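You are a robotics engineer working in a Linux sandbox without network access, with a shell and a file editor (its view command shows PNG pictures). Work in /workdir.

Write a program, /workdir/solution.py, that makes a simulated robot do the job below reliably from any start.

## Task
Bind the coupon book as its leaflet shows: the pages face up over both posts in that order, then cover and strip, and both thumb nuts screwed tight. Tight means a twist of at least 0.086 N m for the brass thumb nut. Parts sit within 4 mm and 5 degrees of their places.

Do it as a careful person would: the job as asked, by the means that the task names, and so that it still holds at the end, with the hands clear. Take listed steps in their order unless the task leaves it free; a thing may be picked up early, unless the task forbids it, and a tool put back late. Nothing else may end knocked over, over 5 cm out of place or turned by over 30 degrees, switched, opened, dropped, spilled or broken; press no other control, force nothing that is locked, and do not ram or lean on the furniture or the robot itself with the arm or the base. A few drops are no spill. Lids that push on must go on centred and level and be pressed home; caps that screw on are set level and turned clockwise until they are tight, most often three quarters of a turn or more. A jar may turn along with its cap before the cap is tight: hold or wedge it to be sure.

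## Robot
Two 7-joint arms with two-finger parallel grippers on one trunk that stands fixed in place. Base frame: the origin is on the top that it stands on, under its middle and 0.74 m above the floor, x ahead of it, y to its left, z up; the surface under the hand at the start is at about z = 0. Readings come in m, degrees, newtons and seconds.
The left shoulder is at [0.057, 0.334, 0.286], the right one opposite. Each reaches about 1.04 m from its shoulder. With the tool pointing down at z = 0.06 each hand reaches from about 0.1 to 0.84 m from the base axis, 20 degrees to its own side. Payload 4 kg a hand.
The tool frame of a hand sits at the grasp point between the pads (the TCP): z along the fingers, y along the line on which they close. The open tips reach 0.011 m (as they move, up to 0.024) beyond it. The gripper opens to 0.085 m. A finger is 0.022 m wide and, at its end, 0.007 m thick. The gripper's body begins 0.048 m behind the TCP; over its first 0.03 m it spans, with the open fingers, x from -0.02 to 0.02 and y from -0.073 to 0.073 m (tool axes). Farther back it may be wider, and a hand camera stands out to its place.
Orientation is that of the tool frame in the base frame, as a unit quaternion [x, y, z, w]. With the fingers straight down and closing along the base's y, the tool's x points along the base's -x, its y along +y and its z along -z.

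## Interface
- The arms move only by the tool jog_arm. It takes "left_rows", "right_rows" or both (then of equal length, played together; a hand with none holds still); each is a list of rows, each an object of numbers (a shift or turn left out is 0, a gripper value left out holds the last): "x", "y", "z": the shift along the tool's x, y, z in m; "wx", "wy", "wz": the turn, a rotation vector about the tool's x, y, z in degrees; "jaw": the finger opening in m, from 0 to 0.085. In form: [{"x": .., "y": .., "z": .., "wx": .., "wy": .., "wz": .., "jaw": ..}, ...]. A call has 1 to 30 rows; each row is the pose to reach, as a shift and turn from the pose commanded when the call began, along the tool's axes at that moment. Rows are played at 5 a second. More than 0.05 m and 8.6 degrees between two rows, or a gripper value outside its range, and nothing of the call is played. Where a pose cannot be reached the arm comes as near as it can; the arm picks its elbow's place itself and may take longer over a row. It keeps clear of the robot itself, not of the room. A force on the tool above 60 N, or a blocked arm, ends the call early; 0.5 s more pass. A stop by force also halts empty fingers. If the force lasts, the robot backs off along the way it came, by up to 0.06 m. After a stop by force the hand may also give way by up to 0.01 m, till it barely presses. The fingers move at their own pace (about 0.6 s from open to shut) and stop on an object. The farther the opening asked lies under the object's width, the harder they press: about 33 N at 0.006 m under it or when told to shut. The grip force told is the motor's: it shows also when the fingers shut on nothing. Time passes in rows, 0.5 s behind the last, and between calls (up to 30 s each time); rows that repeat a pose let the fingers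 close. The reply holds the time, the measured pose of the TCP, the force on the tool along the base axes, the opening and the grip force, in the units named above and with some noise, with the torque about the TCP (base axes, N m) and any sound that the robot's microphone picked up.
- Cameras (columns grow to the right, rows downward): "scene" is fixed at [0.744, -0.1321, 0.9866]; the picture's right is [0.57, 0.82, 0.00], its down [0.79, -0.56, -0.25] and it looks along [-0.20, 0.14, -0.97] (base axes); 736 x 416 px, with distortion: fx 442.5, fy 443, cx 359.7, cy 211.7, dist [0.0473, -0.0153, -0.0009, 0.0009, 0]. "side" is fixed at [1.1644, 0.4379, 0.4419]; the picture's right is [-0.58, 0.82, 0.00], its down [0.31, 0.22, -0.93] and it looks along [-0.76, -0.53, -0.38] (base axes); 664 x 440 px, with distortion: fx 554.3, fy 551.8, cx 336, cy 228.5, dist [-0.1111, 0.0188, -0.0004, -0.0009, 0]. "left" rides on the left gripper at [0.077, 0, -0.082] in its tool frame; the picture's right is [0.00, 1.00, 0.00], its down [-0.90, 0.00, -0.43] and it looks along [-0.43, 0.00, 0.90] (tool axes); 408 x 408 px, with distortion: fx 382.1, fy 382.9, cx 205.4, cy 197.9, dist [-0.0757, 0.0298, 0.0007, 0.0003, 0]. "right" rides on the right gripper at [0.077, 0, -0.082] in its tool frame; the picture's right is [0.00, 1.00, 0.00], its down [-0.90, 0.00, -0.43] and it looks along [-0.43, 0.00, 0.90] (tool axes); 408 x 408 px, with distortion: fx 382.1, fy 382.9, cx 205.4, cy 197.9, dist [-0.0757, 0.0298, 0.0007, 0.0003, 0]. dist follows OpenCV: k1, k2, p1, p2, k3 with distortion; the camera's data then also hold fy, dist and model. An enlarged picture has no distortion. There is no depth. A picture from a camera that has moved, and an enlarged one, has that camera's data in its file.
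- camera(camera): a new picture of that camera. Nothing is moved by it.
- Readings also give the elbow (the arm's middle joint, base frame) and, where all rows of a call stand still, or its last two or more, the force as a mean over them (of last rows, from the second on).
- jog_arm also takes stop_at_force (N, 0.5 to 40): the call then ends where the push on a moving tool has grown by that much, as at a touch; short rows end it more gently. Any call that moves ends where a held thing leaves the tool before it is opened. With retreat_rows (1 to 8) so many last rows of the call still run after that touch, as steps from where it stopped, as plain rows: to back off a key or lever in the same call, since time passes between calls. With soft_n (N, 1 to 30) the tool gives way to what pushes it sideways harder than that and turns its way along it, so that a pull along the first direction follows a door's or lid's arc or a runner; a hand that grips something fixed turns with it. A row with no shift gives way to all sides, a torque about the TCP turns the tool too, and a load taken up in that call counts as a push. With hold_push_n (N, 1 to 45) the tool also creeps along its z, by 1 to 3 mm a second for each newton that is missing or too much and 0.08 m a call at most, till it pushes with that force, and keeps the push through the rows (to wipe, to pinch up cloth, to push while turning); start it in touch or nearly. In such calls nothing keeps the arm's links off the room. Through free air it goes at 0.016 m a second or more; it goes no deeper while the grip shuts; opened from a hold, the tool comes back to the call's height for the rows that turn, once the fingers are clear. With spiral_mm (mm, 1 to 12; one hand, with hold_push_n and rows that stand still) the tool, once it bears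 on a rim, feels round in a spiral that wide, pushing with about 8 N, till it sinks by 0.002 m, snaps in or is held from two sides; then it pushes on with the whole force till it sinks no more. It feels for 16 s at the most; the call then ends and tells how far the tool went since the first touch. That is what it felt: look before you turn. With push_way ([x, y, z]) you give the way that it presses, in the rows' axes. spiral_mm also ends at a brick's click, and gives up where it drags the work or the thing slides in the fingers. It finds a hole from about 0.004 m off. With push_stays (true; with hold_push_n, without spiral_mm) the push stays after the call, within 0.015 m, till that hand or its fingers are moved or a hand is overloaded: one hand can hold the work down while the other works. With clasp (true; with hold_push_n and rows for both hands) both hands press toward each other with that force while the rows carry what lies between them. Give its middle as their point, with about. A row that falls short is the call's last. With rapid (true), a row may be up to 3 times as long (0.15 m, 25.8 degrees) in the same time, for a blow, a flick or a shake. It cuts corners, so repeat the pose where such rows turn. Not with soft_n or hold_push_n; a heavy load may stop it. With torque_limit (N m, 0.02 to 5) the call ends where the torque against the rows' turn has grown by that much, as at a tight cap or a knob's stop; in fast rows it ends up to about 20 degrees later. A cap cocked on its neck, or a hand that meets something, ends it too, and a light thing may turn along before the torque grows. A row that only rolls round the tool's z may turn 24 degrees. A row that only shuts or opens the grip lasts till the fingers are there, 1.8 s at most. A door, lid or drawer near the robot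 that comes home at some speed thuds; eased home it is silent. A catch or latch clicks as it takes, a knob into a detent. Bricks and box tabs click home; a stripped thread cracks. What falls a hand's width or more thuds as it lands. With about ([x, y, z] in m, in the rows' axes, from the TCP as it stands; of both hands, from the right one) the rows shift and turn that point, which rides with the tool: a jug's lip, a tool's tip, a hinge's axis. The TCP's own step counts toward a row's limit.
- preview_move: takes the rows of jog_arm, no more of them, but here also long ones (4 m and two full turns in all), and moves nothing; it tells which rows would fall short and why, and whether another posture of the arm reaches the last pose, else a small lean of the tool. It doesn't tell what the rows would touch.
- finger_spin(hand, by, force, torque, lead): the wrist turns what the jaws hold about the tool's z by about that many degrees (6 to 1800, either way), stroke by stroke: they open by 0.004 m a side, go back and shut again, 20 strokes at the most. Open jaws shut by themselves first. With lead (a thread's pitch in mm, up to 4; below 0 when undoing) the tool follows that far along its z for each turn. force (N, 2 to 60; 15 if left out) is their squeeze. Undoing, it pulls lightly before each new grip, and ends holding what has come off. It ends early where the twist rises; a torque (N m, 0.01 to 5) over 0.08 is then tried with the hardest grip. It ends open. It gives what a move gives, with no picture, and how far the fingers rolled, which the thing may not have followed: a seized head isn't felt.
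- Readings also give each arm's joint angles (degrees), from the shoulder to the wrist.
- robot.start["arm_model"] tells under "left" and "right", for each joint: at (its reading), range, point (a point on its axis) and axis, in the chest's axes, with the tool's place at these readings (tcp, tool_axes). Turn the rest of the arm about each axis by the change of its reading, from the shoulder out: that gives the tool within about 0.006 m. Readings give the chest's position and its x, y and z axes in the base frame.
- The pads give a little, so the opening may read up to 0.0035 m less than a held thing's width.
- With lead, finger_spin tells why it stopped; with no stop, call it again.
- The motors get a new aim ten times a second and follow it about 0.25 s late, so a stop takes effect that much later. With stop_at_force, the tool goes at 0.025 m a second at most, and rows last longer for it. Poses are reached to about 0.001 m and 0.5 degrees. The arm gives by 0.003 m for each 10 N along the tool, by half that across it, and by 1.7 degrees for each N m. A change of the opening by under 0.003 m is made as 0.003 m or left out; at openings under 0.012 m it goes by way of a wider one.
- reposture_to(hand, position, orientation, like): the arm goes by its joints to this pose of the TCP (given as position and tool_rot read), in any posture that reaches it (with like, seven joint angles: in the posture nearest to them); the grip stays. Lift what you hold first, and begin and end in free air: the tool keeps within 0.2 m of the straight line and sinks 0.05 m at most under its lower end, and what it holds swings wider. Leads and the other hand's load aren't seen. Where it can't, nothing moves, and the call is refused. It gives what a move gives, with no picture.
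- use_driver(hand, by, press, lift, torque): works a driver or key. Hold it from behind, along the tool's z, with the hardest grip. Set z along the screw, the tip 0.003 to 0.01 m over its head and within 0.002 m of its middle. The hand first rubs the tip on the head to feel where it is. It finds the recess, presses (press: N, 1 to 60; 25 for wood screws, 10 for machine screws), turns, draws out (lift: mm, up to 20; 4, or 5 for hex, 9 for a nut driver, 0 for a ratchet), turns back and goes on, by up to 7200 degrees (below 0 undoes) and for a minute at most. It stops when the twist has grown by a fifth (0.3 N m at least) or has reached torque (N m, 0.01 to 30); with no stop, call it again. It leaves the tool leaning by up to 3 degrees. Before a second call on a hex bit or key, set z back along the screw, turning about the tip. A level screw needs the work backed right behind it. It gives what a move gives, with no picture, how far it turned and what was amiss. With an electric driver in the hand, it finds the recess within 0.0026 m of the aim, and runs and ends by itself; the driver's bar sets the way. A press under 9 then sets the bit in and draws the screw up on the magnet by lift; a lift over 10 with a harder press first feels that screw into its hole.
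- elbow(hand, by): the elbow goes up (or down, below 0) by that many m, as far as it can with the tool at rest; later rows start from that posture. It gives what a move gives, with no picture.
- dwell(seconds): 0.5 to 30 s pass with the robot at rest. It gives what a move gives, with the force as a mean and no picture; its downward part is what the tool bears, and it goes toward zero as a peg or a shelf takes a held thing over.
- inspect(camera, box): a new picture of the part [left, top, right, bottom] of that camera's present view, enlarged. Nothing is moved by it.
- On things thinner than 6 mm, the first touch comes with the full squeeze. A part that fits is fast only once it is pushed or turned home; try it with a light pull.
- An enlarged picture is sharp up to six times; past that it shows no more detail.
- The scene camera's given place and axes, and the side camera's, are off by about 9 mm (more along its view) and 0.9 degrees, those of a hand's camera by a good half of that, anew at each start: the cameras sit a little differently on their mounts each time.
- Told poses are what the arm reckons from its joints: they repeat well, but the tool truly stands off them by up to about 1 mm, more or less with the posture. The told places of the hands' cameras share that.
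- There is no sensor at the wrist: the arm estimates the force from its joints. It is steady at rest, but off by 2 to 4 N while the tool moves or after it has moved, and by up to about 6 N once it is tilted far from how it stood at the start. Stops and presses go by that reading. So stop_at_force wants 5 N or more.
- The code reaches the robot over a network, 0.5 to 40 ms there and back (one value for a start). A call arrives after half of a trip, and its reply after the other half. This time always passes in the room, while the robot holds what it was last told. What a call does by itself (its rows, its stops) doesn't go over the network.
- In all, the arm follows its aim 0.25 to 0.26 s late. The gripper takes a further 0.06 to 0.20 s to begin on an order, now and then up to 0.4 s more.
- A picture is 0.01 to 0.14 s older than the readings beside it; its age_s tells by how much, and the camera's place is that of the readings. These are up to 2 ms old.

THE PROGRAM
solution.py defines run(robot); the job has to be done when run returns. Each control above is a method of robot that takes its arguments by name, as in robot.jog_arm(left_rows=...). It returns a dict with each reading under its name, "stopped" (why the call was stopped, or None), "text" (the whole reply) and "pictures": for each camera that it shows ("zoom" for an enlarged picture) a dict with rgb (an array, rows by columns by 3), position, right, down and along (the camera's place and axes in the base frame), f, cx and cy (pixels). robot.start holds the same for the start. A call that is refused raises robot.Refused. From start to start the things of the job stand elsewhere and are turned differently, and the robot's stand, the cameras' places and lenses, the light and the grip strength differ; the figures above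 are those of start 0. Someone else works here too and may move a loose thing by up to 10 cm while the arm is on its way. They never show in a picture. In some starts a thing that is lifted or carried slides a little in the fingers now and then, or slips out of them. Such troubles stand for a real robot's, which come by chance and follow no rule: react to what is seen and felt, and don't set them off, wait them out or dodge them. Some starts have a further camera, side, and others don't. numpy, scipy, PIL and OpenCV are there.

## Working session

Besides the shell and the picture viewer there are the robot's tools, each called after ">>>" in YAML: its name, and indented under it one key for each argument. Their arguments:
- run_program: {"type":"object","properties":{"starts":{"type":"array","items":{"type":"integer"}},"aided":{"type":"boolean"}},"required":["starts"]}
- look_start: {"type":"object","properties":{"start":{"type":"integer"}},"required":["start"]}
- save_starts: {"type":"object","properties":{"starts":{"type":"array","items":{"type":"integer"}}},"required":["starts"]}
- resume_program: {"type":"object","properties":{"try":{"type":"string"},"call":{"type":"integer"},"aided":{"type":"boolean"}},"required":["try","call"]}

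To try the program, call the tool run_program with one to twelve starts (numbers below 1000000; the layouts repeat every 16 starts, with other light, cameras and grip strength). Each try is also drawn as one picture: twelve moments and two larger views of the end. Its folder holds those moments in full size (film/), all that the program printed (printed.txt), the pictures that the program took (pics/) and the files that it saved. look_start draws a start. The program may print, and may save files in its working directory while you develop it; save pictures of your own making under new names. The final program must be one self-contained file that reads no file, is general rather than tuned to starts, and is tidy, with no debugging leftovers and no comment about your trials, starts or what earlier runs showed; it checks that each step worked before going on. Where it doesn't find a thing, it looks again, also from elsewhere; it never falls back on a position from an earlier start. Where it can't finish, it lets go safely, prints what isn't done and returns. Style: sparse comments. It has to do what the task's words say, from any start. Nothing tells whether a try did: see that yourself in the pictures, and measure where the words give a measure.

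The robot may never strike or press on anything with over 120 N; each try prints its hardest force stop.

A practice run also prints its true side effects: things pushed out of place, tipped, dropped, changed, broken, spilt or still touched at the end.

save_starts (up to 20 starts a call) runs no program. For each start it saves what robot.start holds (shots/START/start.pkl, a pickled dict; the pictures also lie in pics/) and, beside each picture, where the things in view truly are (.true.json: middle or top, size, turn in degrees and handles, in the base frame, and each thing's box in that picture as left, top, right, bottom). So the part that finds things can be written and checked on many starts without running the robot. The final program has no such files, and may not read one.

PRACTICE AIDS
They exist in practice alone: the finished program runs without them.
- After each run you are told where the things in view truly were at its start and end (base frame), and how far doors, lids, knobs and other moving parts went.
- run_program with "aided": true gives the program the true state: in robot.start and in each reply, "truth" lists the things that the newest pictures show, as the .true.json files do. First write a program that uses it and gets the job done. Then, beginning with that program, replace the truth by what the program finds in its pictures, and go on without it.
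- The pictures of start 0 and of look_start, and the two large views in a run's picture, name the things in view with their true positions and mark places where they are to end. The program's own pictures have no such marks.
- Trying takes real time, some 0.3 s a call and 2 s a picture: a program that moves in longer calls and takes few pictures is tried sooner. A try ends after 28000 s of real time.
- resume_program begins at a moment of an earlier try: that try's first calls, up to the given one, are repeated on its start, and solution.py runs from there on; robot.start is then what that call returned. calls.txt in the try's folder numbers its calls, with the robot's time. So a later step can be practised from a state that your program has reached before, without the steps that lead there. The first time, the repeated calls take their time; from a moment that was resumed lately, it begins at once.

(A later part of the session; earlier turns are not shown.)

>>> run_program:
  starts: [2002,2007,2004,2010]

```text
start 2002: the program ran to its end; ended at 392 s after 235 calls; force stops 0; side effects: none; picture: runs/037_start2002/film.png
truly, at the start (base frame, m): purple coupon page middle [0.389, 0.225, 0.019], turned 88.0 degrees; blue coupon page middle [0.555, -0.12, 0.019], turned 93.0 degrees; teal coupon page middle [0.556, 0.32, 0.019], turned 92.0 degrees; green coupon page middle [0.388, -0.025, 0.019], turned 87.0 degrees; yellow coupon page middle [0.556, 0.225, 0.019], turned 87.0 degrees; orange coupon page middle [0.388, -0.12, 0.019], turned 92.0 degrees; red coupon page middle [0.389, 0.32, 0.019], turned 93.0 degrees; cream heart cover middle [0.552, -0.025, 0.02], turned 92.0 degrees; walnut binding strip middle [0.628, 0.089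, 0.013], turned 73.0 degrees; brass thumb nut middle [0.543, 0.127, 0.015], turned -4.0 degrees; brass thumb nut middle [0.564, 0.41, 0.015], turned 165.0 degrees; coupon book leaflet middle [0.176, 0.037, 0.133], turned 95.0 degrees; coupon book back middle [0.44, 0.1, 0.027], turned 90.0 degrees; coupon book board middle [0.47, 0.1, 0.009], turned 90.0 degrees
truly, at the end (base frame, m): purple coupon page middle [0.444, 0.1, 0.013], turned 90.0 degrees; blue coupon page middle [0.444, 0.099, 0.015], turned 89.0 degrees; teal coupon page middle [0.443, 0.1, 0.017], turned 90.0 degrees; green coupon page middle [0.388, -0.026, 0.019], turned 87.0 degrees; yellow coupon page middle [0.554, 0.222, 0.019], turned 83.0 degrees; orange coupon page middle [0.388, -0.12, 0.019], turned 92.0 degrees; red coupon page middle [0.389, 0.32, 0.019], turned 93.0 degrees; cream heart cover middle [0.552, -0.025, 0.02], turned 92.0 degrees; walnut binding strip middle [0.628, 0.089, 0.013], turned 73.0 degrees; brass thumb nut middle [0.543, 0.127, 0.015], turned -4.0 degrees; brass thumb nut middle [0.564, 0.41, 0.015], turned 165.0 degrees
Stopped: test ends here
Not bound: green page, yellow page, orange page, red page, cover, strip, nut, nut

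start 2007: the program ran to its end; ended at 579 s after 323 calls; force stops 0; side effects: none; picture: runs/037_start2007/film.png
truly, at the start (base frame, m): purple coupon page middle [0.328, 0.01, 0.019], turned 133.0 degrees; blue coupon page middle [0.69, -0.116, 0.019], turned 138.0 degrees; teal coupon page middle [0.379, 0.195, 0.019], turned 137.0 degrees; green coupon page middle [0.505, -0.167, 0.019], turned 132.0 degrees; yellow coupon page middle [0.446, 0.128, 0.019], turned 132.0 degrees; orange coupon page middle [0.572, -0.234, 0.019], turned 137.0 degrees; red coupon page middle [0.26, 0.077, 0.019], turned 138.0 degrees; cream heart cover middle [0.62, -0.051, 0.02], turned 137.0 degrees; walnut binding strip middle [0.527, 0.085, 0.013], turned 83.0 degrees; brass thumb nut middle [0.762, -0.119, 0.015], turned -37.0 degrees; brass thumb nut middle [0.573, -0.019, 0.015], turned 95.0 degrees; sleeved sticker pack middle [0.279, -0.852, 0.162], turned 135.0 degrees; sleeved sticker pack middle [0.195, -0.767, 0.162], turned 135.0 degrees; coupon book board middle [0.474, -0.021, 0.009], turned 135.0 degrees
truly, at the end (base frame, m): purple coupon page middle [0.456, -0.039, 0.013], turned 135.0 degrees; blue coupon page middle [0.456, -0.039, 0.015], turned 135.0 degrees; teal coupon page middle [0.456, -0.04, 0.017], turned 135.0 degrees; green coupon page middle [0.505, -0.168, 0.019], turned 132.0 degrees; yellow coupon page middle [0.456, 0.127, 0.019], turned 146.0 degrees; orange coupon page middle [0.572, -0.234, 0.019], turned 137.0 degrees; red coupon page middle [0.26, 0.077, 0.019], turned 138.0 degrees; cream heart cover middle [0.62, -0.052, 0.02], turned 137.0 degrees; walnut binding strip middle [0.527, 0.085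, 0.013], turned 83.0 degrees; brass thumb nut middle [0.762, -0.119, 0.015], turned -37.0 degrees; brass thumb nut middle [0.573, -0.019, 0.015], turned 95.0 degrees; coupon book leaflet middle [0.26, -0.226, 0.133], turned 133.0 degrees; sleeved sticker pack middle [0.195, -0.767, 0.162], turned 135.0 degrees; sleeved sticker pack middle [0.279, -0.852, 0.162], turned 135.0 degrees
Stopped: test ends here
Not bound: green page, yellow page, orange page, red page, cover, strip, nut, nut

start 2004: the program ran to its end; ended at 614 s after 308 calls; force stops 0; side effects: none; picture: runs/037_start2004/film.png
truly, at the start (base frame, m): purple coupon page middle [0.328, 0.01, 0.019], turned 133.0 degrees; blue coupon page middle [0.69, -0.116, 0.019], turned 138.0 degrees; teal coupon page middle [0.379, 0.195, 0.019], turned 137.0 degrees; green coupon page middle [0.505, -0.167, 0.019], turned 132.0 degrees; yellow coupon page middle [0.446, 0.128, 0.019], turned 132.0 degrees; orange coupon page middle [0.572, -0.234, 0.019], turned 137.0 degrees; red coupon page middle [0.26, 0.077, 0.019], turned 138.0 degrees; cream heart cover middle [0.62, -0.051, 0.02], turned 137.0 degrees; walnut binding strip middle [0.566, 0.033, 0.013], turned 59.0 degrees; brass thumb nut middle [0.553, 0.099, 0.015], turned -169.0 degrees; brass thumb nut middle [0.695, 0.011, 0.006], turned 146.0 degrees; coupon book back middle [0.453, -0.042, 0.027], turned 135.0 degrees; coupon book board middle [0.474, -0.021, 0.009], turned 135.0 degrees; coupon book leaflet middle [0.241, -0.183, 0.133], turned 135.0 degrees
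truly, at the end (base frame, m): purple coupon page middle [0.455, -0.04, 0.013], turned 135.0 degrees; blue coupon page middle [0.455, -0.04, 0.015], turned 135.0 degrees; teal coupon page middle [0.455, -0.04, 0.017], turned 135.0 degrees; green coupon page middle [0.505, -0.167, 0.019], turned 132.0 degrees; yellow coupon page middle [0.446, 0.128, 0.019], turned 132.0 degrees; orange coupon page middle [0.572, -0.234, 0.019], turned 137.0 degrees; red coupon page middle [0.26, 0.077, 0.019], turned 137.0 degrees; cream heart cover middle [0.628, -0.058, 0.02], turned 136.0 degrees; walnut binding strip middle [0.566, 0.033, 0.013], turned 59.0 degrees; brass thumb nut middle [0.553, 0.099, 0.015], turned -169.0 degrees; brass thumb nut middle [0.695, 0.011, 0.006], turned 146.0 degrees; sleeved sticker pack middle [0.195, -0.767, 0.162], turned 135.0 degrees; coupon book leaflet middle [0.241, -0.183, 0.133], turned 135.0 degrees; sleeved sticker pack middle [0.279, -0.852, 0.162], turned 135.0 degrees
Stopped: test ends here
Not bound: green page, yellow page, orange page, red page, cover, strip, nut, nut

start 2010: the program ran to its end; ended at 436 s after 251 calls; force stops 0; side effects: none; picture: runs/037_start2010/film.png
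truly, at the start (base frame, m): purple coupon page middle [0.504, 0.167, 0.019], turned 43.0 degrees; blue coupon page middle [0.379, -0.195, 0.019], turned 48.0 degrees; teal coupon page middle [0.69, 0.116, 0.019], turned 47.0 degrees; green coupon page middle [0.328, -0.01, 0.019], turned 42.0 degrees; yellow coupon page middle [0.622, 0.049, 0.019], turned 42.0 degrees; orange coupon page middle [0.261, -0.077, 0.019], turned 47.0 degrees; red coupon page middle [0.572, 0.235, 0.019], turned 48.0 degrees; cream heart cover middle [0.443, -0.125, 0.02], turned 47.0 degrees; walnut binding strip middle [0.549, -0.141, 0.013], turned 153.0 degrees; brass thumb nut middle [0.602, -0.035, 0.015], turned -38.0 degrees; brass thumb nut middle [0.606, -0.102, 0.007], turned 42.0 degrees; coupon book leaflet middle [0.222, 0.253, 0.133], turned 45.0 degrees; coupon book back middle [0.453, 0.042, 0.027], turned 45.0 degrees; coupon book board middle [0.474, 0.021, 0.009], turned 45.0 degrees
truly, at the end (base frame, m): purple coupon page middle [0.456, 0.039, 0.013], turned 45.0 degrees; blue coupon page middle [0.456, 0.039, 0.015], turned 45.0 degrees; teal coupon page middle [0.456, 0.039, 0.017], turned 45.0 degrees; green coupon page middle [0.328, -0.01, 0.019], turned 42.0 degrees; yellow coupon page middle [0.627, 0.049, 0.019], turned 50.0 degrees; orange coupon page middle [0.261, -0.077, 0.019], turned 47.0 degrees; red coupon page middle [0.583, 0.239, 0.019], turned 34.0 degrees; cream heart cover middle [0.443, -0.125, 0.02], turned 47.0 degrees; walnut binding strip middle [0.549, -0.141, 0.013], turned 153.0 degrees; brass thumb nut middle [0.602, -0.035, 0.015], turned -38.0 degrees; brass thumb nut middle [0.606, -0.102, 0.007], turned 42.0 degrees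; coupon book leaflet middle [0.222, 0.253, 0.133], turned 45.0 degrees; old order card middle [-0.025, 0.548, 0.161], turned 48.0 degrees
Stopped: test ends here
Not bound: green page, yellow page, orange page, red page, cover, strip, nut, nut
```

```bash
cd /workdir; ls; ls runs | tail -20; cat dev/build.sh; wc -l dev/p*.py
```

```text
dev
m_scene0.png
m_scene1.png
mont.py
pics
runs
shots
solution.py
start0
t.png
t2.png
t3.png
031_start523454
031_start612469
031_start634575
031_start745687
031_start856794
031_start967908
034_start412333
034_start634575
035_start2002
035_start2007
035_start2012
035_start412333
036_start2002
036_start2007
036_start2012
036_start412333
037_start2002
037_start2004
037_start2007
037_start2010
#!/bin/bash
# build.sh dev [extra] | final
cd /workdir
if [ "$1" = final ]; then cat dev/p1_vision.py dev/p2_hand.py dev/p3_task.py | grep -v '# dev$' > solution.py
else cat dev/p1_vision.py dev/p2_hand.py dev/p3_task.py dev/p9_dev.py $2 > solution.py; fi
python3 -c "import ast;ast.parse(open('solution.py').read())" && wc -l solution.py
  447 dev/p1_vision.py
  214 dev/p2_hand.py
  951 dev/p3_task.py
   18 dev/p9_dev.py
 1630 total
```

```bash
cd /workdir; cat dev/p3_task.py
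```

```text
# ---------------------------------------------------------------- the job

CARRY = 0.085
# Tight is 0.086 N m. The lower ones are for fingers that slip before the first is reached.
PROOF_TORQUES = (0.12, 0.105, 0.095)
# With a tip, the part is not yet fit for the posts: it is laid down again, the hand tipped so many degrees.
Grasp = namedtuple('Grasp', 'pose width cost tip')


class Unfinished(Exception):
    pass


def agreed_mount(views, poses, height):
    """Set the views' mount so that the poses seen in each become one, at the given height."""
    relative = [inverse(view.pose) @ T for view, T in zip(views, poses)]
    centre = np.mean([T[:2, 3] for T in poses], axis=0)

    def place(x):
        return level(centre + x[6:8], height, heading(poses[0]) + np.degrees(x[8]))

    def misfit(x):
        errors = [untwist(inverse(place(x)) @ view.told @ twist(x[:6]) @ T) for view, T in zip(views, relative)]
        return np.r_[(np.array(errors) * [1, 1, 0.3, 0.02, 0.02, 0.05]).ravel() / (0.3 * MM),
                     x[:3] / (6 * MM), x[3:6] / 0.012]

    x = least_squares(misfit, np.zeros(9), loss='soft_l1', x_scale=0.001).x
    views[0].mount[:] = x[:6]
    return place(x)


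def see_back(view, near, span):
    """The back's pose, or None. The jig's blocks are easily taken for its ends, so the posts decide.

    A camera that is not yet calibrated sees it too near or too far, so other heights are tried as well.
    """
    best, most = None, 0.48
    for z in near[2, 3] + np.array([0, 9, -9, 18, -18, 27, -27]) * MM:
        for (_, guess), x in itertools.product(view.spot(BACK, near[:2, 3], span, z), (0, 4, -4, 8, -8, 12, -12)):
            guess = guess @ turn('z', 180 * (guess[:2, 0] @ near[:2, 0] < 0))
            T, _ = fit(BACK, guess @ shift(x * MM), [view], reaches=(5, 4, 3, 2, 1.5), slack=(5, 10, 10, 1, 1, 15))
            T, met = fit(Posts(), T, [view], reaches=(1.5, 1.5, 1, 0.7, 0.7), slack=(3, 3, 3, 2, 2, 2))
            if met > most:
                best, most = T, met
            if most > 0.75:
                break
        if most > 0.66:
            break
    note('back view', None if best is None else best[:3, 3] * 1000, most)  # dev
    return best


def crossing(views, points):
    """Where the cameras' rays through these points come nearest to each other."""
    a, b = np.zeros((3, 3)), np.zeros(3)
    for view, point in zip(views, points):
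        ray = point - view.pose[:3, 3]
        across = np.eye(3) - np.outer(ray, ray) / (ray @ ray)
        a, b = a + across, b + across @ point
    return np.linalg.solve(a + 0.001 * np.eye(3), b + 0.001 * np.mean(points, axis=0))


def walnut_shows(view, T):
    """Whether the strip's colour is seen where it is thought to lie."""
    points = [[x * MM, y * MM, 0] for x in (-5, 0, 5) for y in (-26, -11, -7, -3, 3, 7, 11, 26)]
    hsv = cv2.cvtColor(view.sample(view.rgb, view.project(apply(T, points))[None]) / 255, cv2.COLOR_RGB2HSV)
    return np.mean((STRIP.layers(hsv)[0] > 0.2) & (abs(hsv[..., 0] - 16) < 11)) > 0.65


def best_small(part, starts, views):
    """The best credible fit of the strip or a nut from these starts, and the share of its edges met."""
    best, most = starts[0], 0.0
    for start in starts:
        T, _ = fit(part, start, views, reaches=(4, 4, 3, 3, 2.5, 2), slack=(6, 6, 10, 15, 20, 20))
        T, met = fit(part, T, views, reaches=(2.5, 2, 1.5, 1, 0.7), slack=(4, 4, 6, 12, 12, 12))
        if met > most and 2 * MM < T[2, 3] < 55 * MM and (part is NUT or all(walnut_shows(view, T) for view in views)):
            best, most = T, met
        if most > 0.85:
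            break
    return best, most


def fit_small(part, views, guesses):
    """The pose of the strip or a nut that lies anyhow and is roughly seen at a guess in each view, or None."""
    centres = [T[:3, 3] for T in guesses]
    if part is STRIP:
        first, second = map(heading, guesses)
        along = turn('z', first + wrap(2 * (second - first)) / 4)
        ways = [along @ turn('x', slope) @ turn('y', tip) for slope in (0, 22, -22, 45, -45) for tip in range(0, 180, 30)]
    else:
        ways = [np.eye(4)] + [turn('z', angle) @ turn('y', 90) for angle in range(0, 180, 30)]
    places = crossing(views, centres), np.mean(centres, axis=0)
    T, met = best_small(part, [shift(*place) @ way for way in ways for place in places], views)
    if part is STRIP and met:
        T, met = best_small(part, [T @ shift(y=y * MM) for y in (0, 3, -3, 6, -6, 10, -10)], views)
    note('fit', part.name, T[:3, 3] * 1000, heading(T, 1), lean(T), np.array([met]))  # dev
    if met < (0.6 if part is STRIP else 0.45):
        return None
    return T @ FLIP if T[2, 2] < 0 else T


def bore_shade(view, T):
    """How bright the middle of the nut's end that faces the camera is, against the ring around it."""
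    end = np.sign(apply(inverse(T), view.pose[:3, 3])[2]) * NUT_BODY / 2
    rings = np.array([view.project(apply(T, at_height(circle(0, 0, r * MM, 24), end))) for r in (1.2, 4.4)])
    inner, outer = view.sample(view.rgb, rings)[..., 1] + 4
    return float(np.median(inner / outer))


def fit_around(part, seat, view, slack, spread=0, lifts=(0,), reaches=(2, 1.5, 1, 0.7, 0.5)):
    """The part's best fit from starts up to spread mm round its seat and so many mm above it, and the share met."""
    best, most = seat, 0.0
    for x, y in sorted(itertools.product(range(-spread, spread + 1), repeat=2), key=np.linalg.norm):
        for z in lifts:
            T, met = fit(part, seat @ shift(x * MM, y * MM, z * MM), [view], reaches=reaches, slack=slack)
            if met > most:
                best, most = T, met
        if most > 0.72:
            break
    note('around', part.name, apply(inverse(seat), best[:3, 3]) * 1000, lean(best), most, (x, y))  # dev
    return best, most


def from_above(T, yaw, x, depth, width):
    """The upright tool, x mm ahead of the part's middle and with its fingertips depth mm below it."""
    return upright(T[:2, 3], T[2, 3] - depth * MM + tip_reach(width), yaw) @ shift(x * MM)


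def by_corner(part, T, x, depth, tip, width):
    """The tool tipped over a sheet, a corner of its pads x mm ahead of the middle and depth mm under the sheet."""
    G = T @ shift(x * MM, 0, -part.thick / 2 - depth * MM) @ FLIP @ turn('y', tip)
    return G @ shift(np.sign(tip) * 11 * MM, 0, -tip_reach(width))


def sheet_grasps(part, T):
    for x in (46, 40, 32, 22):
        G = T @ shift(x * MM, 0, part.thick / 2 + tip_reach(WIDTH) - 7.5 * MM) @ FLIP
        yield Grasp(G, WIDTH, abs(x - 46) / 20, None)
    # A sheet that lies flat is only caught by the corners of the pads.
    for depth, tip in itertools.product((3.5, 0.5), (17, -15)):
        cost = 1.5 + (tip < 0) / 4 + (depth < 1) / 2
        for x in (48, 38, 25, 10):
            yield Grasp(by_corner(part, T, x, depth, tip, WIDTH), WIDTH, cost + (48 - x) / 20, None)
        for x in (-20, -40, -55):
            yield Grasp(by_corner(part, T, x, depth, tip, WIDTH), WIDTH, cost + 2 - x / 100, 0)
    # One that slopes down to a long edge is taken between level fingers, at the height of that edge.
    roll = np.arctan2(T[2, 1], T[2, 2])
    low = raised(T, -abs(T[2, 1]) * WIDTH / 2) @ turn('x', -np.degrees(roll))
    width = WIDTH * np.cos(roll) + part.thick * abs(np.sin(roll))
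    for x, tip in itertools.product((0, 15, -15, 30, 48, -48) if abs(roll) > 0.06 else (), (17, -15)):
        yield Grasp(by_corner(part, low, x, 0.5, tip, width), width, 2.5 + abs(x) / 40, 0)


def strip_grasps(part, T):
    for yaw in heading(T, 1) + np.array([-90, 90]):
        for x in (0, 3, -3, 6, -6):
            if lean(T) < 15:
                G = T @ turn('z', yaw - heading(T, 1) + 90) @ FLIP @ shift(x * MM, 0, 2.5 * MM - tip_reach(WIDTH))
                yield Grasp(G, WIDTH, abs(x) / 8, None)
            elif abs(T[2, 1]) < 0.2 and (lean(T) > 75 or abs(wrap(yaw - heading(T, 2))) < 90):
                yield Grasp(from_above(T, yaw, x, 4.5, WIDTH), WIDTH, abs(x - 3) / 8, np.clip(lean(T) - 40, 0, 62))
        # With an end propped up or hemmed in, it is first moved by its sides.
        width = part.length if abs(T[2, 0]) < 0.7 else part.thick
        for x in (0, 8, -8, 16, -16):
            yield Grasp(from_above(T, yaw + 90, x, 2.5, width), width, 5 + abs(x) / 16, 0)


def nut_grasps(part, T):
    around = np.arange(0, 360, 15)
    if lean(T) < 20:
        for yaw, x in itertools.product(around, (0, -2, 2, -4, 4, -6, 6)):
            yield Grasp(from_above(T, yaw, x, 3, part.width), part.width, abs(x) / 8, None)
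        return
    for yaw in [heading(T, 2)] if lean(T) < 160 else around[::2]:
        for x in (5, 3, 1, -1):
            yield Grasp(from_above(T, yaw, x, 5, part.width), part.width, abs(x - 5) / 8, np.clip(lean(T) - 28, 0, 62))
    # In a tight place any grip will do to move it out.
    for side, x in itertools.product((0, 90, 180, 270), (0, 5, -5, 9, -9)):
        width = NUT_HEIGHT if side % 180 and lean(T) < 160 else part.width
        yield Grasp(from_above(T, heading(T, 2) + side, x, 4, width), width, 5 + abs(x) / 8, 0)


def grasps(part, T, far=False):
    """The ways to take the part. A small one that lies far out may be fetched nearer with the hand leaning."""
    for grasp in (nut_grasps if part is NUT else strip_grasps if part is STRIP else sheet_grasps)(part, T):
        yield grasp
        reach = tip_reach(grasp.width)
        for tip in (-25, -15, 15, 25) if far and part in SMALL else ():
            corner = grasp.pose @ shift(-np.sign(tip) * 7 * MM, 0, reach) @ turn('y', tip)
            yield Grasp(corner @ shift(np.sign(tip) * 11 * MM, 0, -reach), grasp.width, grasp.cost + 1 + abs(tip) / 25,
                        min((grasp.tip or 0) + tip, 62))


class Binder:
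    def __init__(self, robot):
        self.robot = robot
        self.hands = [Hand(robot, 'left'), Hand(robot, 'right')]
        # The site is where the book lay at first; the board and the leaflet are reckoned from it.
        self.site = self.book = None
        self.stack = BOARD_TOP + BACK.thick
        self.scene_error = np.zeros(2)
        self.scene_views, self.loose, self.neighbours, self.homes = [], [], [], {}
        self.top, self.carried, self.book_checked = BACK, None, False
        self.to_do = PAGES + [COVER, STRIP, NUT, NUT]

    # ---- getting about

    def unfold(self, hand):
        """Turn the wrist over, so that it can roll far both ways from how it works."""
        hand.lift(HIGH + 0.02)
        for goal in (hand.rest, shift(0.08, -0.06 * hand.side, 0.03) @ hand.rest, raised(hand.rest, 0.08)):
            try:
                hand.call('reposture_to', position=goal[:3, 3].tolist(), like=[-45, 15, -45, 85, -160, -85, -15],
                          orientation=Rotation.from_matrix(goal[:3, :3]).as_quat().tolist())
            except self.robot.Refused:
                continue
            if not hand.folded():
                hand.parked = hand.move(hand.rest)
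                return
        raise Unfinished(f'the {hand.name} arm could not take its working posture')

    def gate(self, z):
        """Over the book, where a hand can rise and sink clear of the leaflet."""
        return upright(apply(self.site, [-0.03, 0, 0]), z, heading(self.site))

    def park(self, hand):
        if not hand.parked:
            hand.lift(CARRY)
            hand.parked = hand.move(self.gate(0.2), self.gate(HIGH - 0.03), hand.rest, jaw=0.085, step=48 * MM)
        if not hand.parked or hand.folded():
            self.unfold(hand)

    def travel(self, hand, goal, jaw=None):
        """Bring the hand to goal over the top of everything on the board."""
        for other in self.hands:
            if other is not hand or hand.folded() and not hand.holds():
                self.park(other)
        if hand.parked:
            hand.parked = False
            hand.move(self.gate(HIGH - 0.03), self.gate(0.2), step=48 * MM)
        up = [raised(T, CARRY - T[2, 3]) for T in (hand.aim, goal) if T[2, 3] < CARRY - MM]
        return hand.move(*up, goal, jaw=jaw, step=25 * MM if hand.holds() else 40 * MM)

    def peer(self, hand, point, z, yaw):
        """Bring the open hand over point for a look, but not so near the leaflet that its camera could brush it."""
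        beyond = max(0, apply(inverse(self.site), point)[0] - 0.105)
        self.travel(hand, hand.hover(point[:2] - beyond * self.site[:2, 0], z, yaw), jaw=0.085)

    def nearest_hand(self, T):
        def cost(hand):
            reach = apart(T[:2, 3], hand.shoulder)
            return reach + ramp(reach, 0.7, 0.76) - 0.04 * (not hand.parked) + 0.06 * hand.misses

        return min(self.hands, key=cost)

    def obstacles(self, beside):
        """Boxes that the hand keeps off, as (pose, half sizes)."""
        site, book = (level(T[:2, 3], 0, heading(T)) for T in (self.site, self.book))
        boxes = [(site, (1, 1, 0)), (site @ shift(-0.03), (0.17, 0.4, BOARD_TOP)),
                 (book, (0.077, 0.032, self.stack)), (book @ shift(HOLE_X), (8 * MM, 0.027, self.stack + STRIP.thick)),
                 (site @ shift(0.15) @ turn('y', 27) @ shift(0.1, 0, 0.15), (0.1, 0.35, 0.16))]
        boxes += [(book @ shift(x), (0.015, 0.037, JIG_TOP)) for x in (-0.064, 0.064)]
        boxes += [(book @ shift(*hole), (NUT_RADIUS, NUT_RADIUS, 0.055)) for hole in BACK.holes]
        boxes += [(level(T[:2, 3], 0, heading(T)) @ shift(x), (6 * MM, 0.02, BATTEN_TOP))
                  for T in self.homes.values() for x in (-0.042, 0.042)]
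        boxes += [(level(T[:2, 3], 0, heading(T)), (0.072, 0.031, BATTEN_TOP + 3 * MM)) for T in self.neighbours]
        boxes += [(shift(*xy), (9 * MM, 9 * MM, BOARD_TOP + 15 * MM)) for xy in self.loose if apart(xy, beside) > 14 * MM]
        return boxes

    def clearance(self, T, jaws, beside):
        """The least distance between the hand at T and the things round the part at beside."""
        body = [[x, y, -0.048] for x in (-0.02, 0.02) for y in (-0.073, 0, 0.073)]
        body += [[x, y, z] for x, z in ((0.06, -0.08), (0.1, -0.07), (0.11, -0.095)) for y in (-0.03, 0.03)]
        body += [[*xy, z] for xy in circle(0, 0, 0.05, 8) for z in (-0.15, -0.23, -0.33)]
        body += [[x, y * (max(jaws) / 2 + 0.02), -0.01] for x in (-0.013, 0.013) for y in (-1, 1)]
        points = np.vstack([apply(T, body)] + [fingertips(T, jaw) for jaw in jaws])
        least = np.inf
        for box, half in self.obstacles(beside):
            local = apply(inverse(box), points)
            out = abs(local) - half
            # Only a box's top counts, and standing just above it is no fault.
            above = local[:, 2] - half[2]
            out[:, 2] = above + 6 * MM * (above > 0)
            least = min(least, out.max(1).min())
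        return least

    def room(self, part, T, grasp, graze=0.0):
        """The grasp's clearance. A sheet that seems to lie in the board is taken to lie on it."""
        sunk = 0 if part in SMALL else max(0, BOARD_TOP - apply(T, part.hull)[:, 2].min())
< truncated lines 292-656 >
...f, hand, part, T):
        """Pushes along a sheet's length that leave the fingers room beside it: (length, direction, tool at the start)."""
        for sign, side in itertools.product((-1, 1), (-90, 90, 0, 180)):
            along = sign * turn('z', heading(T))[:3, 0]
            spot = apply(T, [-sign * (part.length / 2 + 20 * MM), 0, 0])
            start = upright(spot, max(spot[2] - 7 * MM, BOARD_TOP) + tip_reach(0), heading(T) + side)
            for length in np.arange(23 if hand.strain(start) < 2 else 0) * 10 * MM:
                push = shift(*length * along)
                if self.clearance(raised(push @ start, MM), (0,), T[:2, 3]) < 0:
                    break
                on_board = -0.17 < apply(inverse(self.site) @ push, T[:3, 3])[0] < 0.055
                if length > 25 * MM and on_board and self.most_room(part, push @ T) > 4 * MM:
                    yield length, along, start
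                    break

    def nudge(self, hand, part, T):
        """Push a hemmed-in sheet free with the shut fingers. Gives its new place, or None if there is no way."""
        ways = sorted(self.ways_out(hand, part, T), key=lambda way: way[0])
        note('nudge', part.name, apply(inverse(self.book), T[:3, 3]) * 1000, heading(inverse(self.book) @ T), [(round(w[0] * 1000), round(float(w[1] @ T[:3, 0])), round(wrap(heading(w[2]) - heading(T)))) for w in ways])  # dev
        if not ways:
            return None
        length, along, start = ways[0]
        if self.travel(hand, raised(start, 20 * MM), jaw=0.0):
            hand.feel(raised(start, -2 * MM))
            hand.anchor()
            hand.move(raised(hand.aim, 0.5 * MM))
            hand.feel(shift(*(length + 13 * MM) * along) @ hand.aim, force=12, step=5 * MM)
            hand.move(shift(*-4 * MM * along) @ hand.aim)
            T = shift(*(hand.aim - start)[:2, 3]) @ T
        hand.lift(CARRY)
        self.follow_book(hand)
        return T

    # ---- binding

    def sight_posts(self, hand, view, posts):
        """The posts' tips as this view has them, for the back has some play in its jig. None if they don't show."""
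        ends = Posts(posts)
        T, met = fit_around(ends, hand.book, view, (1.5, 1.5, 0.7, 0.3, 0.1, 1), 3, reaches=(1.5, 1.2, 1, 0.7, 0.5, 0.4))
        return apply(T, ends.tips) if met > 0.55 else None

    def look_at_posts(self, hand, part):
        close = hand.look(apply(hand.book, Posts().tips).mean(0), 0.08)
        return [close] if part in SMALL else [close, hand.look(settled=True)]

    def over(self, hand, part, held, tips, gap):
        """The tool's pose that holds the part level, its holes this far above the tips."""
        T = level(tips.mean(0), tips[:, 2].mean() + part.thick / 2 + gap, heading(hand.book))
        if part is NUT:
            return T @ turn('z', -90 - heading(inverse(held), 1)) @ inverse(held)
        T = level(T[:2, 3], T[2, 3], np.degrees(np.arctan2(*(tips[1] - tips[0])[1::-1])) - 90)
        G = T @ shift(-part.holes[0, 0]) @ inverse(held)
        return T @ turn('z', 180) @ inverse(held) if part is STRIP and G[:2, 0] @ T[:2, 0] < 0 else G

    def align(self, hand, part, held, posts):
        """Sight the held part and the posts together, and come down to just above them.

        Gives the part's pose in the tool's frame, the posts' tips and the tool's pose at first touch.
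        """
        expected = apply(hand.book, Posts(posts).tips)
        aside = shift(*(-12 * MM * hand.book[:3, 0]))
        for _ in range(4):
            if not self.travel(hand, aside @ self.over(hand, part, held, expected, 14 * MM)):
                return None
            views = self.look_at_posts(hand, part)
            before, held = held, self.held_pose(hand, part, held, views)
            if held is None or lean(held @ FLIP) > 30:
                return None
            self.carried = hand, part, held
            change = untwist(inverse(before) @ held)
            if np.linalg.norm(change[:3]) < 3 * MM and np.linalg.norm(change[3:5]) < 0.05:
                break
        tips = self.sight_posts(hand, views[0], posts)
        if tips is None and not self.book_checked:
            return None
        tips = expected if tips is None else tips
        hand.book = shift(*(tips - expected).mean(0)[:2]) @ hand.book
        touch = self.over(hand, part, held, tips, 0)
        for gap in (8, 5, 2.5):
            hand.anchor()
            if not hand.move(raised(touch, gap * MM), step=5 * MM):
                return None
        hand.anchor()
        return held, tips, touch

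    def thread(self, hand, part, held, posts):
        """Lower the held part over the posts, and let go if it is over them."""
        for _ in range(3):
            aligned = self.align(hand, part, held, posts)
            if aligned is None:
                return
            held, tips, touch = aligned
            if part is NUT:
                self.lower_nut(hand, touch)
            # A nut is never lifted again: if the thread has hold of it, the book would come along.
            if part is NUT or self.lower_plate(hand, part, held, tips, touch):
                hand.let_go()
                return
            hand.move(raised(touch, 10 * MM), step=8 * MM)

    def lower_plate(self, hand, part, held, tips, touch):
        top = tips[:, 2].mean()
        room = fingertips(touch, part.width)[:, 2].min() - max(self.stack, JIG_TOP) - MM
        hand.feel(raised(touch, 0.7 * MM), raised(touch, -min(top - self.stack - 0.5 * MM, room)), force=7, step=2.5 * MM)
        held = self.held_pose(hand, part, held, [hand.look_at(part, shift(*tips.mean(0)), 0.08)])
        if held is None:
            return False
        holes = apply(hand.pose @ held, part.holes)
        sunk = top - holes[:, 2].max() + part.thick / 2
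        note('sunk', sunk * 1000, 'holes', (holes.mean(0) - tips.mean(0))[:2] * 1000)  # dev
        return sunk > 2.2 * MM and apart(holes.mean(0), tips.mean(0)) < 2.5 * MM

    def lower_nut(self, hand, touch):
        """Over its post the nut sinks about 3 mm. If it stands on the post's tip, the hand feels round."""
        hand.feel(raised(touch, 0.7 * MM), step=1.5 * MM)
        # The thread taking hold may end the first push early.
        for _ in range(2):
            hand.feel(raised(touch, -7 * MM), force=7, step=1.5 * MM)
            note('sunk', (touch - hand.pose)[2, 3] * 1000)  # dev
            if not hand.holds() or touch[2, 3] - hand.pose[2, 3] > 1.9 * MM:
                return
        hand.search(3)

    def seat(self, hand, part):
        """Where the plate belongs."""
        return level(apply(hand.book, [HOLE_X - part.holes[0, 0], 0, 0]), self.stack + part.thick / 2, heading(hand.book))

    def sight_plate(self, hand, part):
        """The pose of a plate that was let go on or near the book, or None."""
        seat = self.seat(hand, part)
        self.travel(hand, upright(apply(hand.book, [0.03, 0, 0]), CARRY, heading(seat)), jaw=0.085)
        view = hand.look_at(part, seat)
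        if part is STRIP:
            T, met = fit_around(STRIP, seat, view, (3, 3, 5, 5, 5, 3), 1, lifts=(0, 4, 8))
            return T if met > 0.5 and walnut_shows(view, T) else self.measure_small(hand, part, seat, 0.04)
        T = self.fit_sheet(part, view, seat[:2, 3], 0.05, seat[2, 3])
        return self.measure_sheet(hand, part, seat) if T is None else T

    def seated(self, hand, part):
        """Whether the plate lies over both posts. It is pressed down if it hangs."""
        for _ in range(3):
            T = self.sight_plate(hand, part)
            if T is None:
                return False
            holes = apply(inverse(self.seat(hand, part)) @ T, part.holes)
            off = holes[holes[:, 1].argsort()] - part.holes
            note('seated', part.name, off.ravel() * 1000, lean(T))  # dev
            if abs(off[:, :2]).max() > 2.5 * MM:
                return False
            if off[:, 2].max() < 1.8 * MM and lean(T) < 3:
                return True
            spot = apply(hand.book, [HOLE_X - (0 if part is STRIP else 0.016), 0, 0])
            press = upright(spot, self.stack + part.thick + tip_reach(0), heading(hand.book))
            self.travel(hand, raised(press, 35 * MM), jaw=0.0)
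            hand.feel(raised(press, -2 * MM), force=8)
            hand.move(raised(press, 35 * MM))
        return False

    def nut_gap(self, hand, post):
        """How far the nut on this post stands above the strip, or None if there is none."""
        for yaw in (0, 40, -40):
            if yaw:
                self.follow_book(hand)
            seat = self.seat(hand, STRIP)
            self.travel(hand, upright(seat[:2, 3], CARRY + 10 * MM, heading(seat) + yaw), jaw=0.085)
            view = hand.look(raised(seat, 5 * MM)[:3, 3], 0.08)
            strip, met = fit_around(STRIP, seat, view, (1.5, 1.5, 0.5, 0.5, 0.5, 1.5), 3)
            if met < 0.45:
                continue
            hand.book = level(apply(strip, [-HOLE_X, 0, 0]), hand.book[2, 3], heading(strip))
            seat = strip @ shift(*STRIP.holes[post]) @ shift(z=(STRIP.thick + NUT_HEIGHT) / 2)
            T, met = fit_around(NUT, seat, view, (0.7, 0.7, 3, 2, 2, 1), lifts=(0, 2, 4, 7))
            if met > 0.45 and apart(T[:2, 3], seat[:2, 3]) < 2.5 * MM:
                return T[2, 3] - seat[2, 3]
        return None

    def spin(self, hand, post, by, torque, force=40):
        """Turn the nut on this post. True if its twist rose to the torque."""
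        G = upright(apply(hand.book, BACK.holes[post]), self.stack + STRIP.thick + 4 * MM + tip_reach(NUT.width), 0)
        roll = 50 - 80 * hand.side * np.sign(by)
        G = G @ turn('z', hand.side * (roll - hand.roll(G)))
        if apart(hand.aim[:2, 3], G[:2, 3]) > 4 * MM or hand.aim[2, 3] > G[2, 3] + 10 * MM:
            self.travel(hand, raised(G, 22 * MM), jaw=NUT.width + 10 * MM)
            hand.anchor()
            if not hand.feel(raised(G, 16 * MM), G):
                hand.move(raised(G, 22 * MM))
                return False
        else:
            hand.unwind(roll)
            hand.move(G)
        hand.anchor()
        hand.move(G)
        reply = hand.call('finger_spin', by=by, force=force, torque=torque, lead=0.8 * np.sign(by))
        note('spin', by, torque, reply.get('fingers rolled'), reply['stopped'], hand.pose[:3, 3] * 1000, lean(hand.pose @ FLIP), reply[hand.name + '_joint angles'], reply['time_s'])  # dev
        hand.unwind(np.clip(hand.wound(), -100, 180))
        return 'twist' in (reply['stopped'] or '')

    def tighten(self, hand, post):
        """Run the nut down and tighten it. False if it is not on the post."""
        jammed = False
        for torque in PROOF_TORQUES:
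            if self.nut_gap(hand, post) is None:
                return False
            if jammed:
                self.spin(hand, post, -200, 0.25)
            stopped = any(self.spin(hand, post, 720, torque, force=15) for _ in range(4))
            if stopped:
                self.spin(hand, post, 60, 0.15)
            gap = self.nut_gap(hand, post)
            jammed = stopped and gap is not None and gap > 2.5 * MM
            if stopped and gap is not None and not jammed:
                return True
        raise Unfinished('a thumb nut would not screw tight')

    def survey(self, part, T):
        """Note a sheet's battens if it lies on them, and else the other sheets, which may be in the way."""
        on_battens = abs(T[2, 3] - BATTEN_TOP - part.thick / 2) < 1.5 * MM and lean(T) < 2
        if on_battens and apart(T[:2, 3], self.book[:2, 3]) > 0.07:
            self.homes.setdefault(part, T)
        else:
            seen = [self.candidates(other, False) for other in self.to_do[1:] if other not in SMALL]
            self.neighbours = [places[0] for places in seen if places]

    def fetch(self, part, near, attempt):
        """Pick the part up lying level, freeing it or standing it up first if need be. Gives (hand, held, place)."""
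        for go in range(5):
            hand, T = self.find(part, near)
            self.neighbours = []
            if part not in SMALL:
                self.survey(part, T)
                fumbled = go == 0 and attempt > 0 and attempt % 3 == 0
                hemmed_in = go < 3 and self.most_room(part, T) < -0.3 * MM
                near = self.nudge(hand, part, T) if fumbled or hemmed_in else None
                if near is not None:
                    continue
            grasp, held = self.pick(hand, part, T, attempt)
            if held is None or grasp.tip is None:
                return hand, held, T
            near = self.lay_down(hand, part, held, grasp.tip)
        return hand, None, near

    def bind(self, part, posts):
        """Put the part on the posts, trying again wherever it has got to. Gives the hand that did it."""
        near, fumbles, self.book_checked = None, 0, False
        for hand in self.hands:
            hand.misses = 0
        for attempt in range(14):
            hand, held, near = self.fetch(part, near, attempt if part in SMALL else fumbles)
            if held is None:
                hand.misses, fumbles, self.book_checked = hand.misses + 1, fumbles + 1, False
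                continue
            fumbles = 0
            self.thread(hand, part, held, posts)
            if hand.holds():
                hand.lift(CARRY)
                near = self.lay_down(*self.carried)
            else:
                near = level(apply(hand.pose, held[:3, 3]), 0, heading(self.site))
                if self.tighten(hand, *posts) if part is NUT else self.seated(hand, part):
                    self.to_do.remove(part)
                    return hand
            self.follow_book(hand)
        raise Unfinished(f'the {part.name} would not go over the posts')

    def run(self):
        for hand in self.hands:
            self.unfold(hand)
        self.find_book()
        for sheet in PAGES + [COVER]:
            self.bind(sheet, [0, 1])
            self.top, self.stack = sheet, self.stack + sheet.thick
        self.bind(STRIP, [0, 1])
        self.bind(NUT, [0])
        hand = self.bind(NUT, [1])
        # The second nut may have taken some load off the first.
        if not (self.spin(hand, 0, 60, PROOF_TORQUES[0]) or self.tighten(hand, 0)):
            raise Unfinished('the first thumb nut could not be confirmed tight')

    def withdraw(self):
        """Put down what is still held, and take both hands away."""
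        if self.carried and self.carried[0].holds():
            self.carried[0].lift(CARRY)
            self.lay_down(*self.carried)
        for hand in self.hands if self.site is not None else ():
            self.park(hand)


def run(robot):
    binder = Binder(robot)
    for step in (binder.run, binder.withdraw):
        try:
            step()
        except (Unfinished, robot.Refused) as trouble:
            print('Stopped:', trouble)
    if binder.to_do:
        print('Not bound:', ', '.join(part.name for part in binder.to_do))
```

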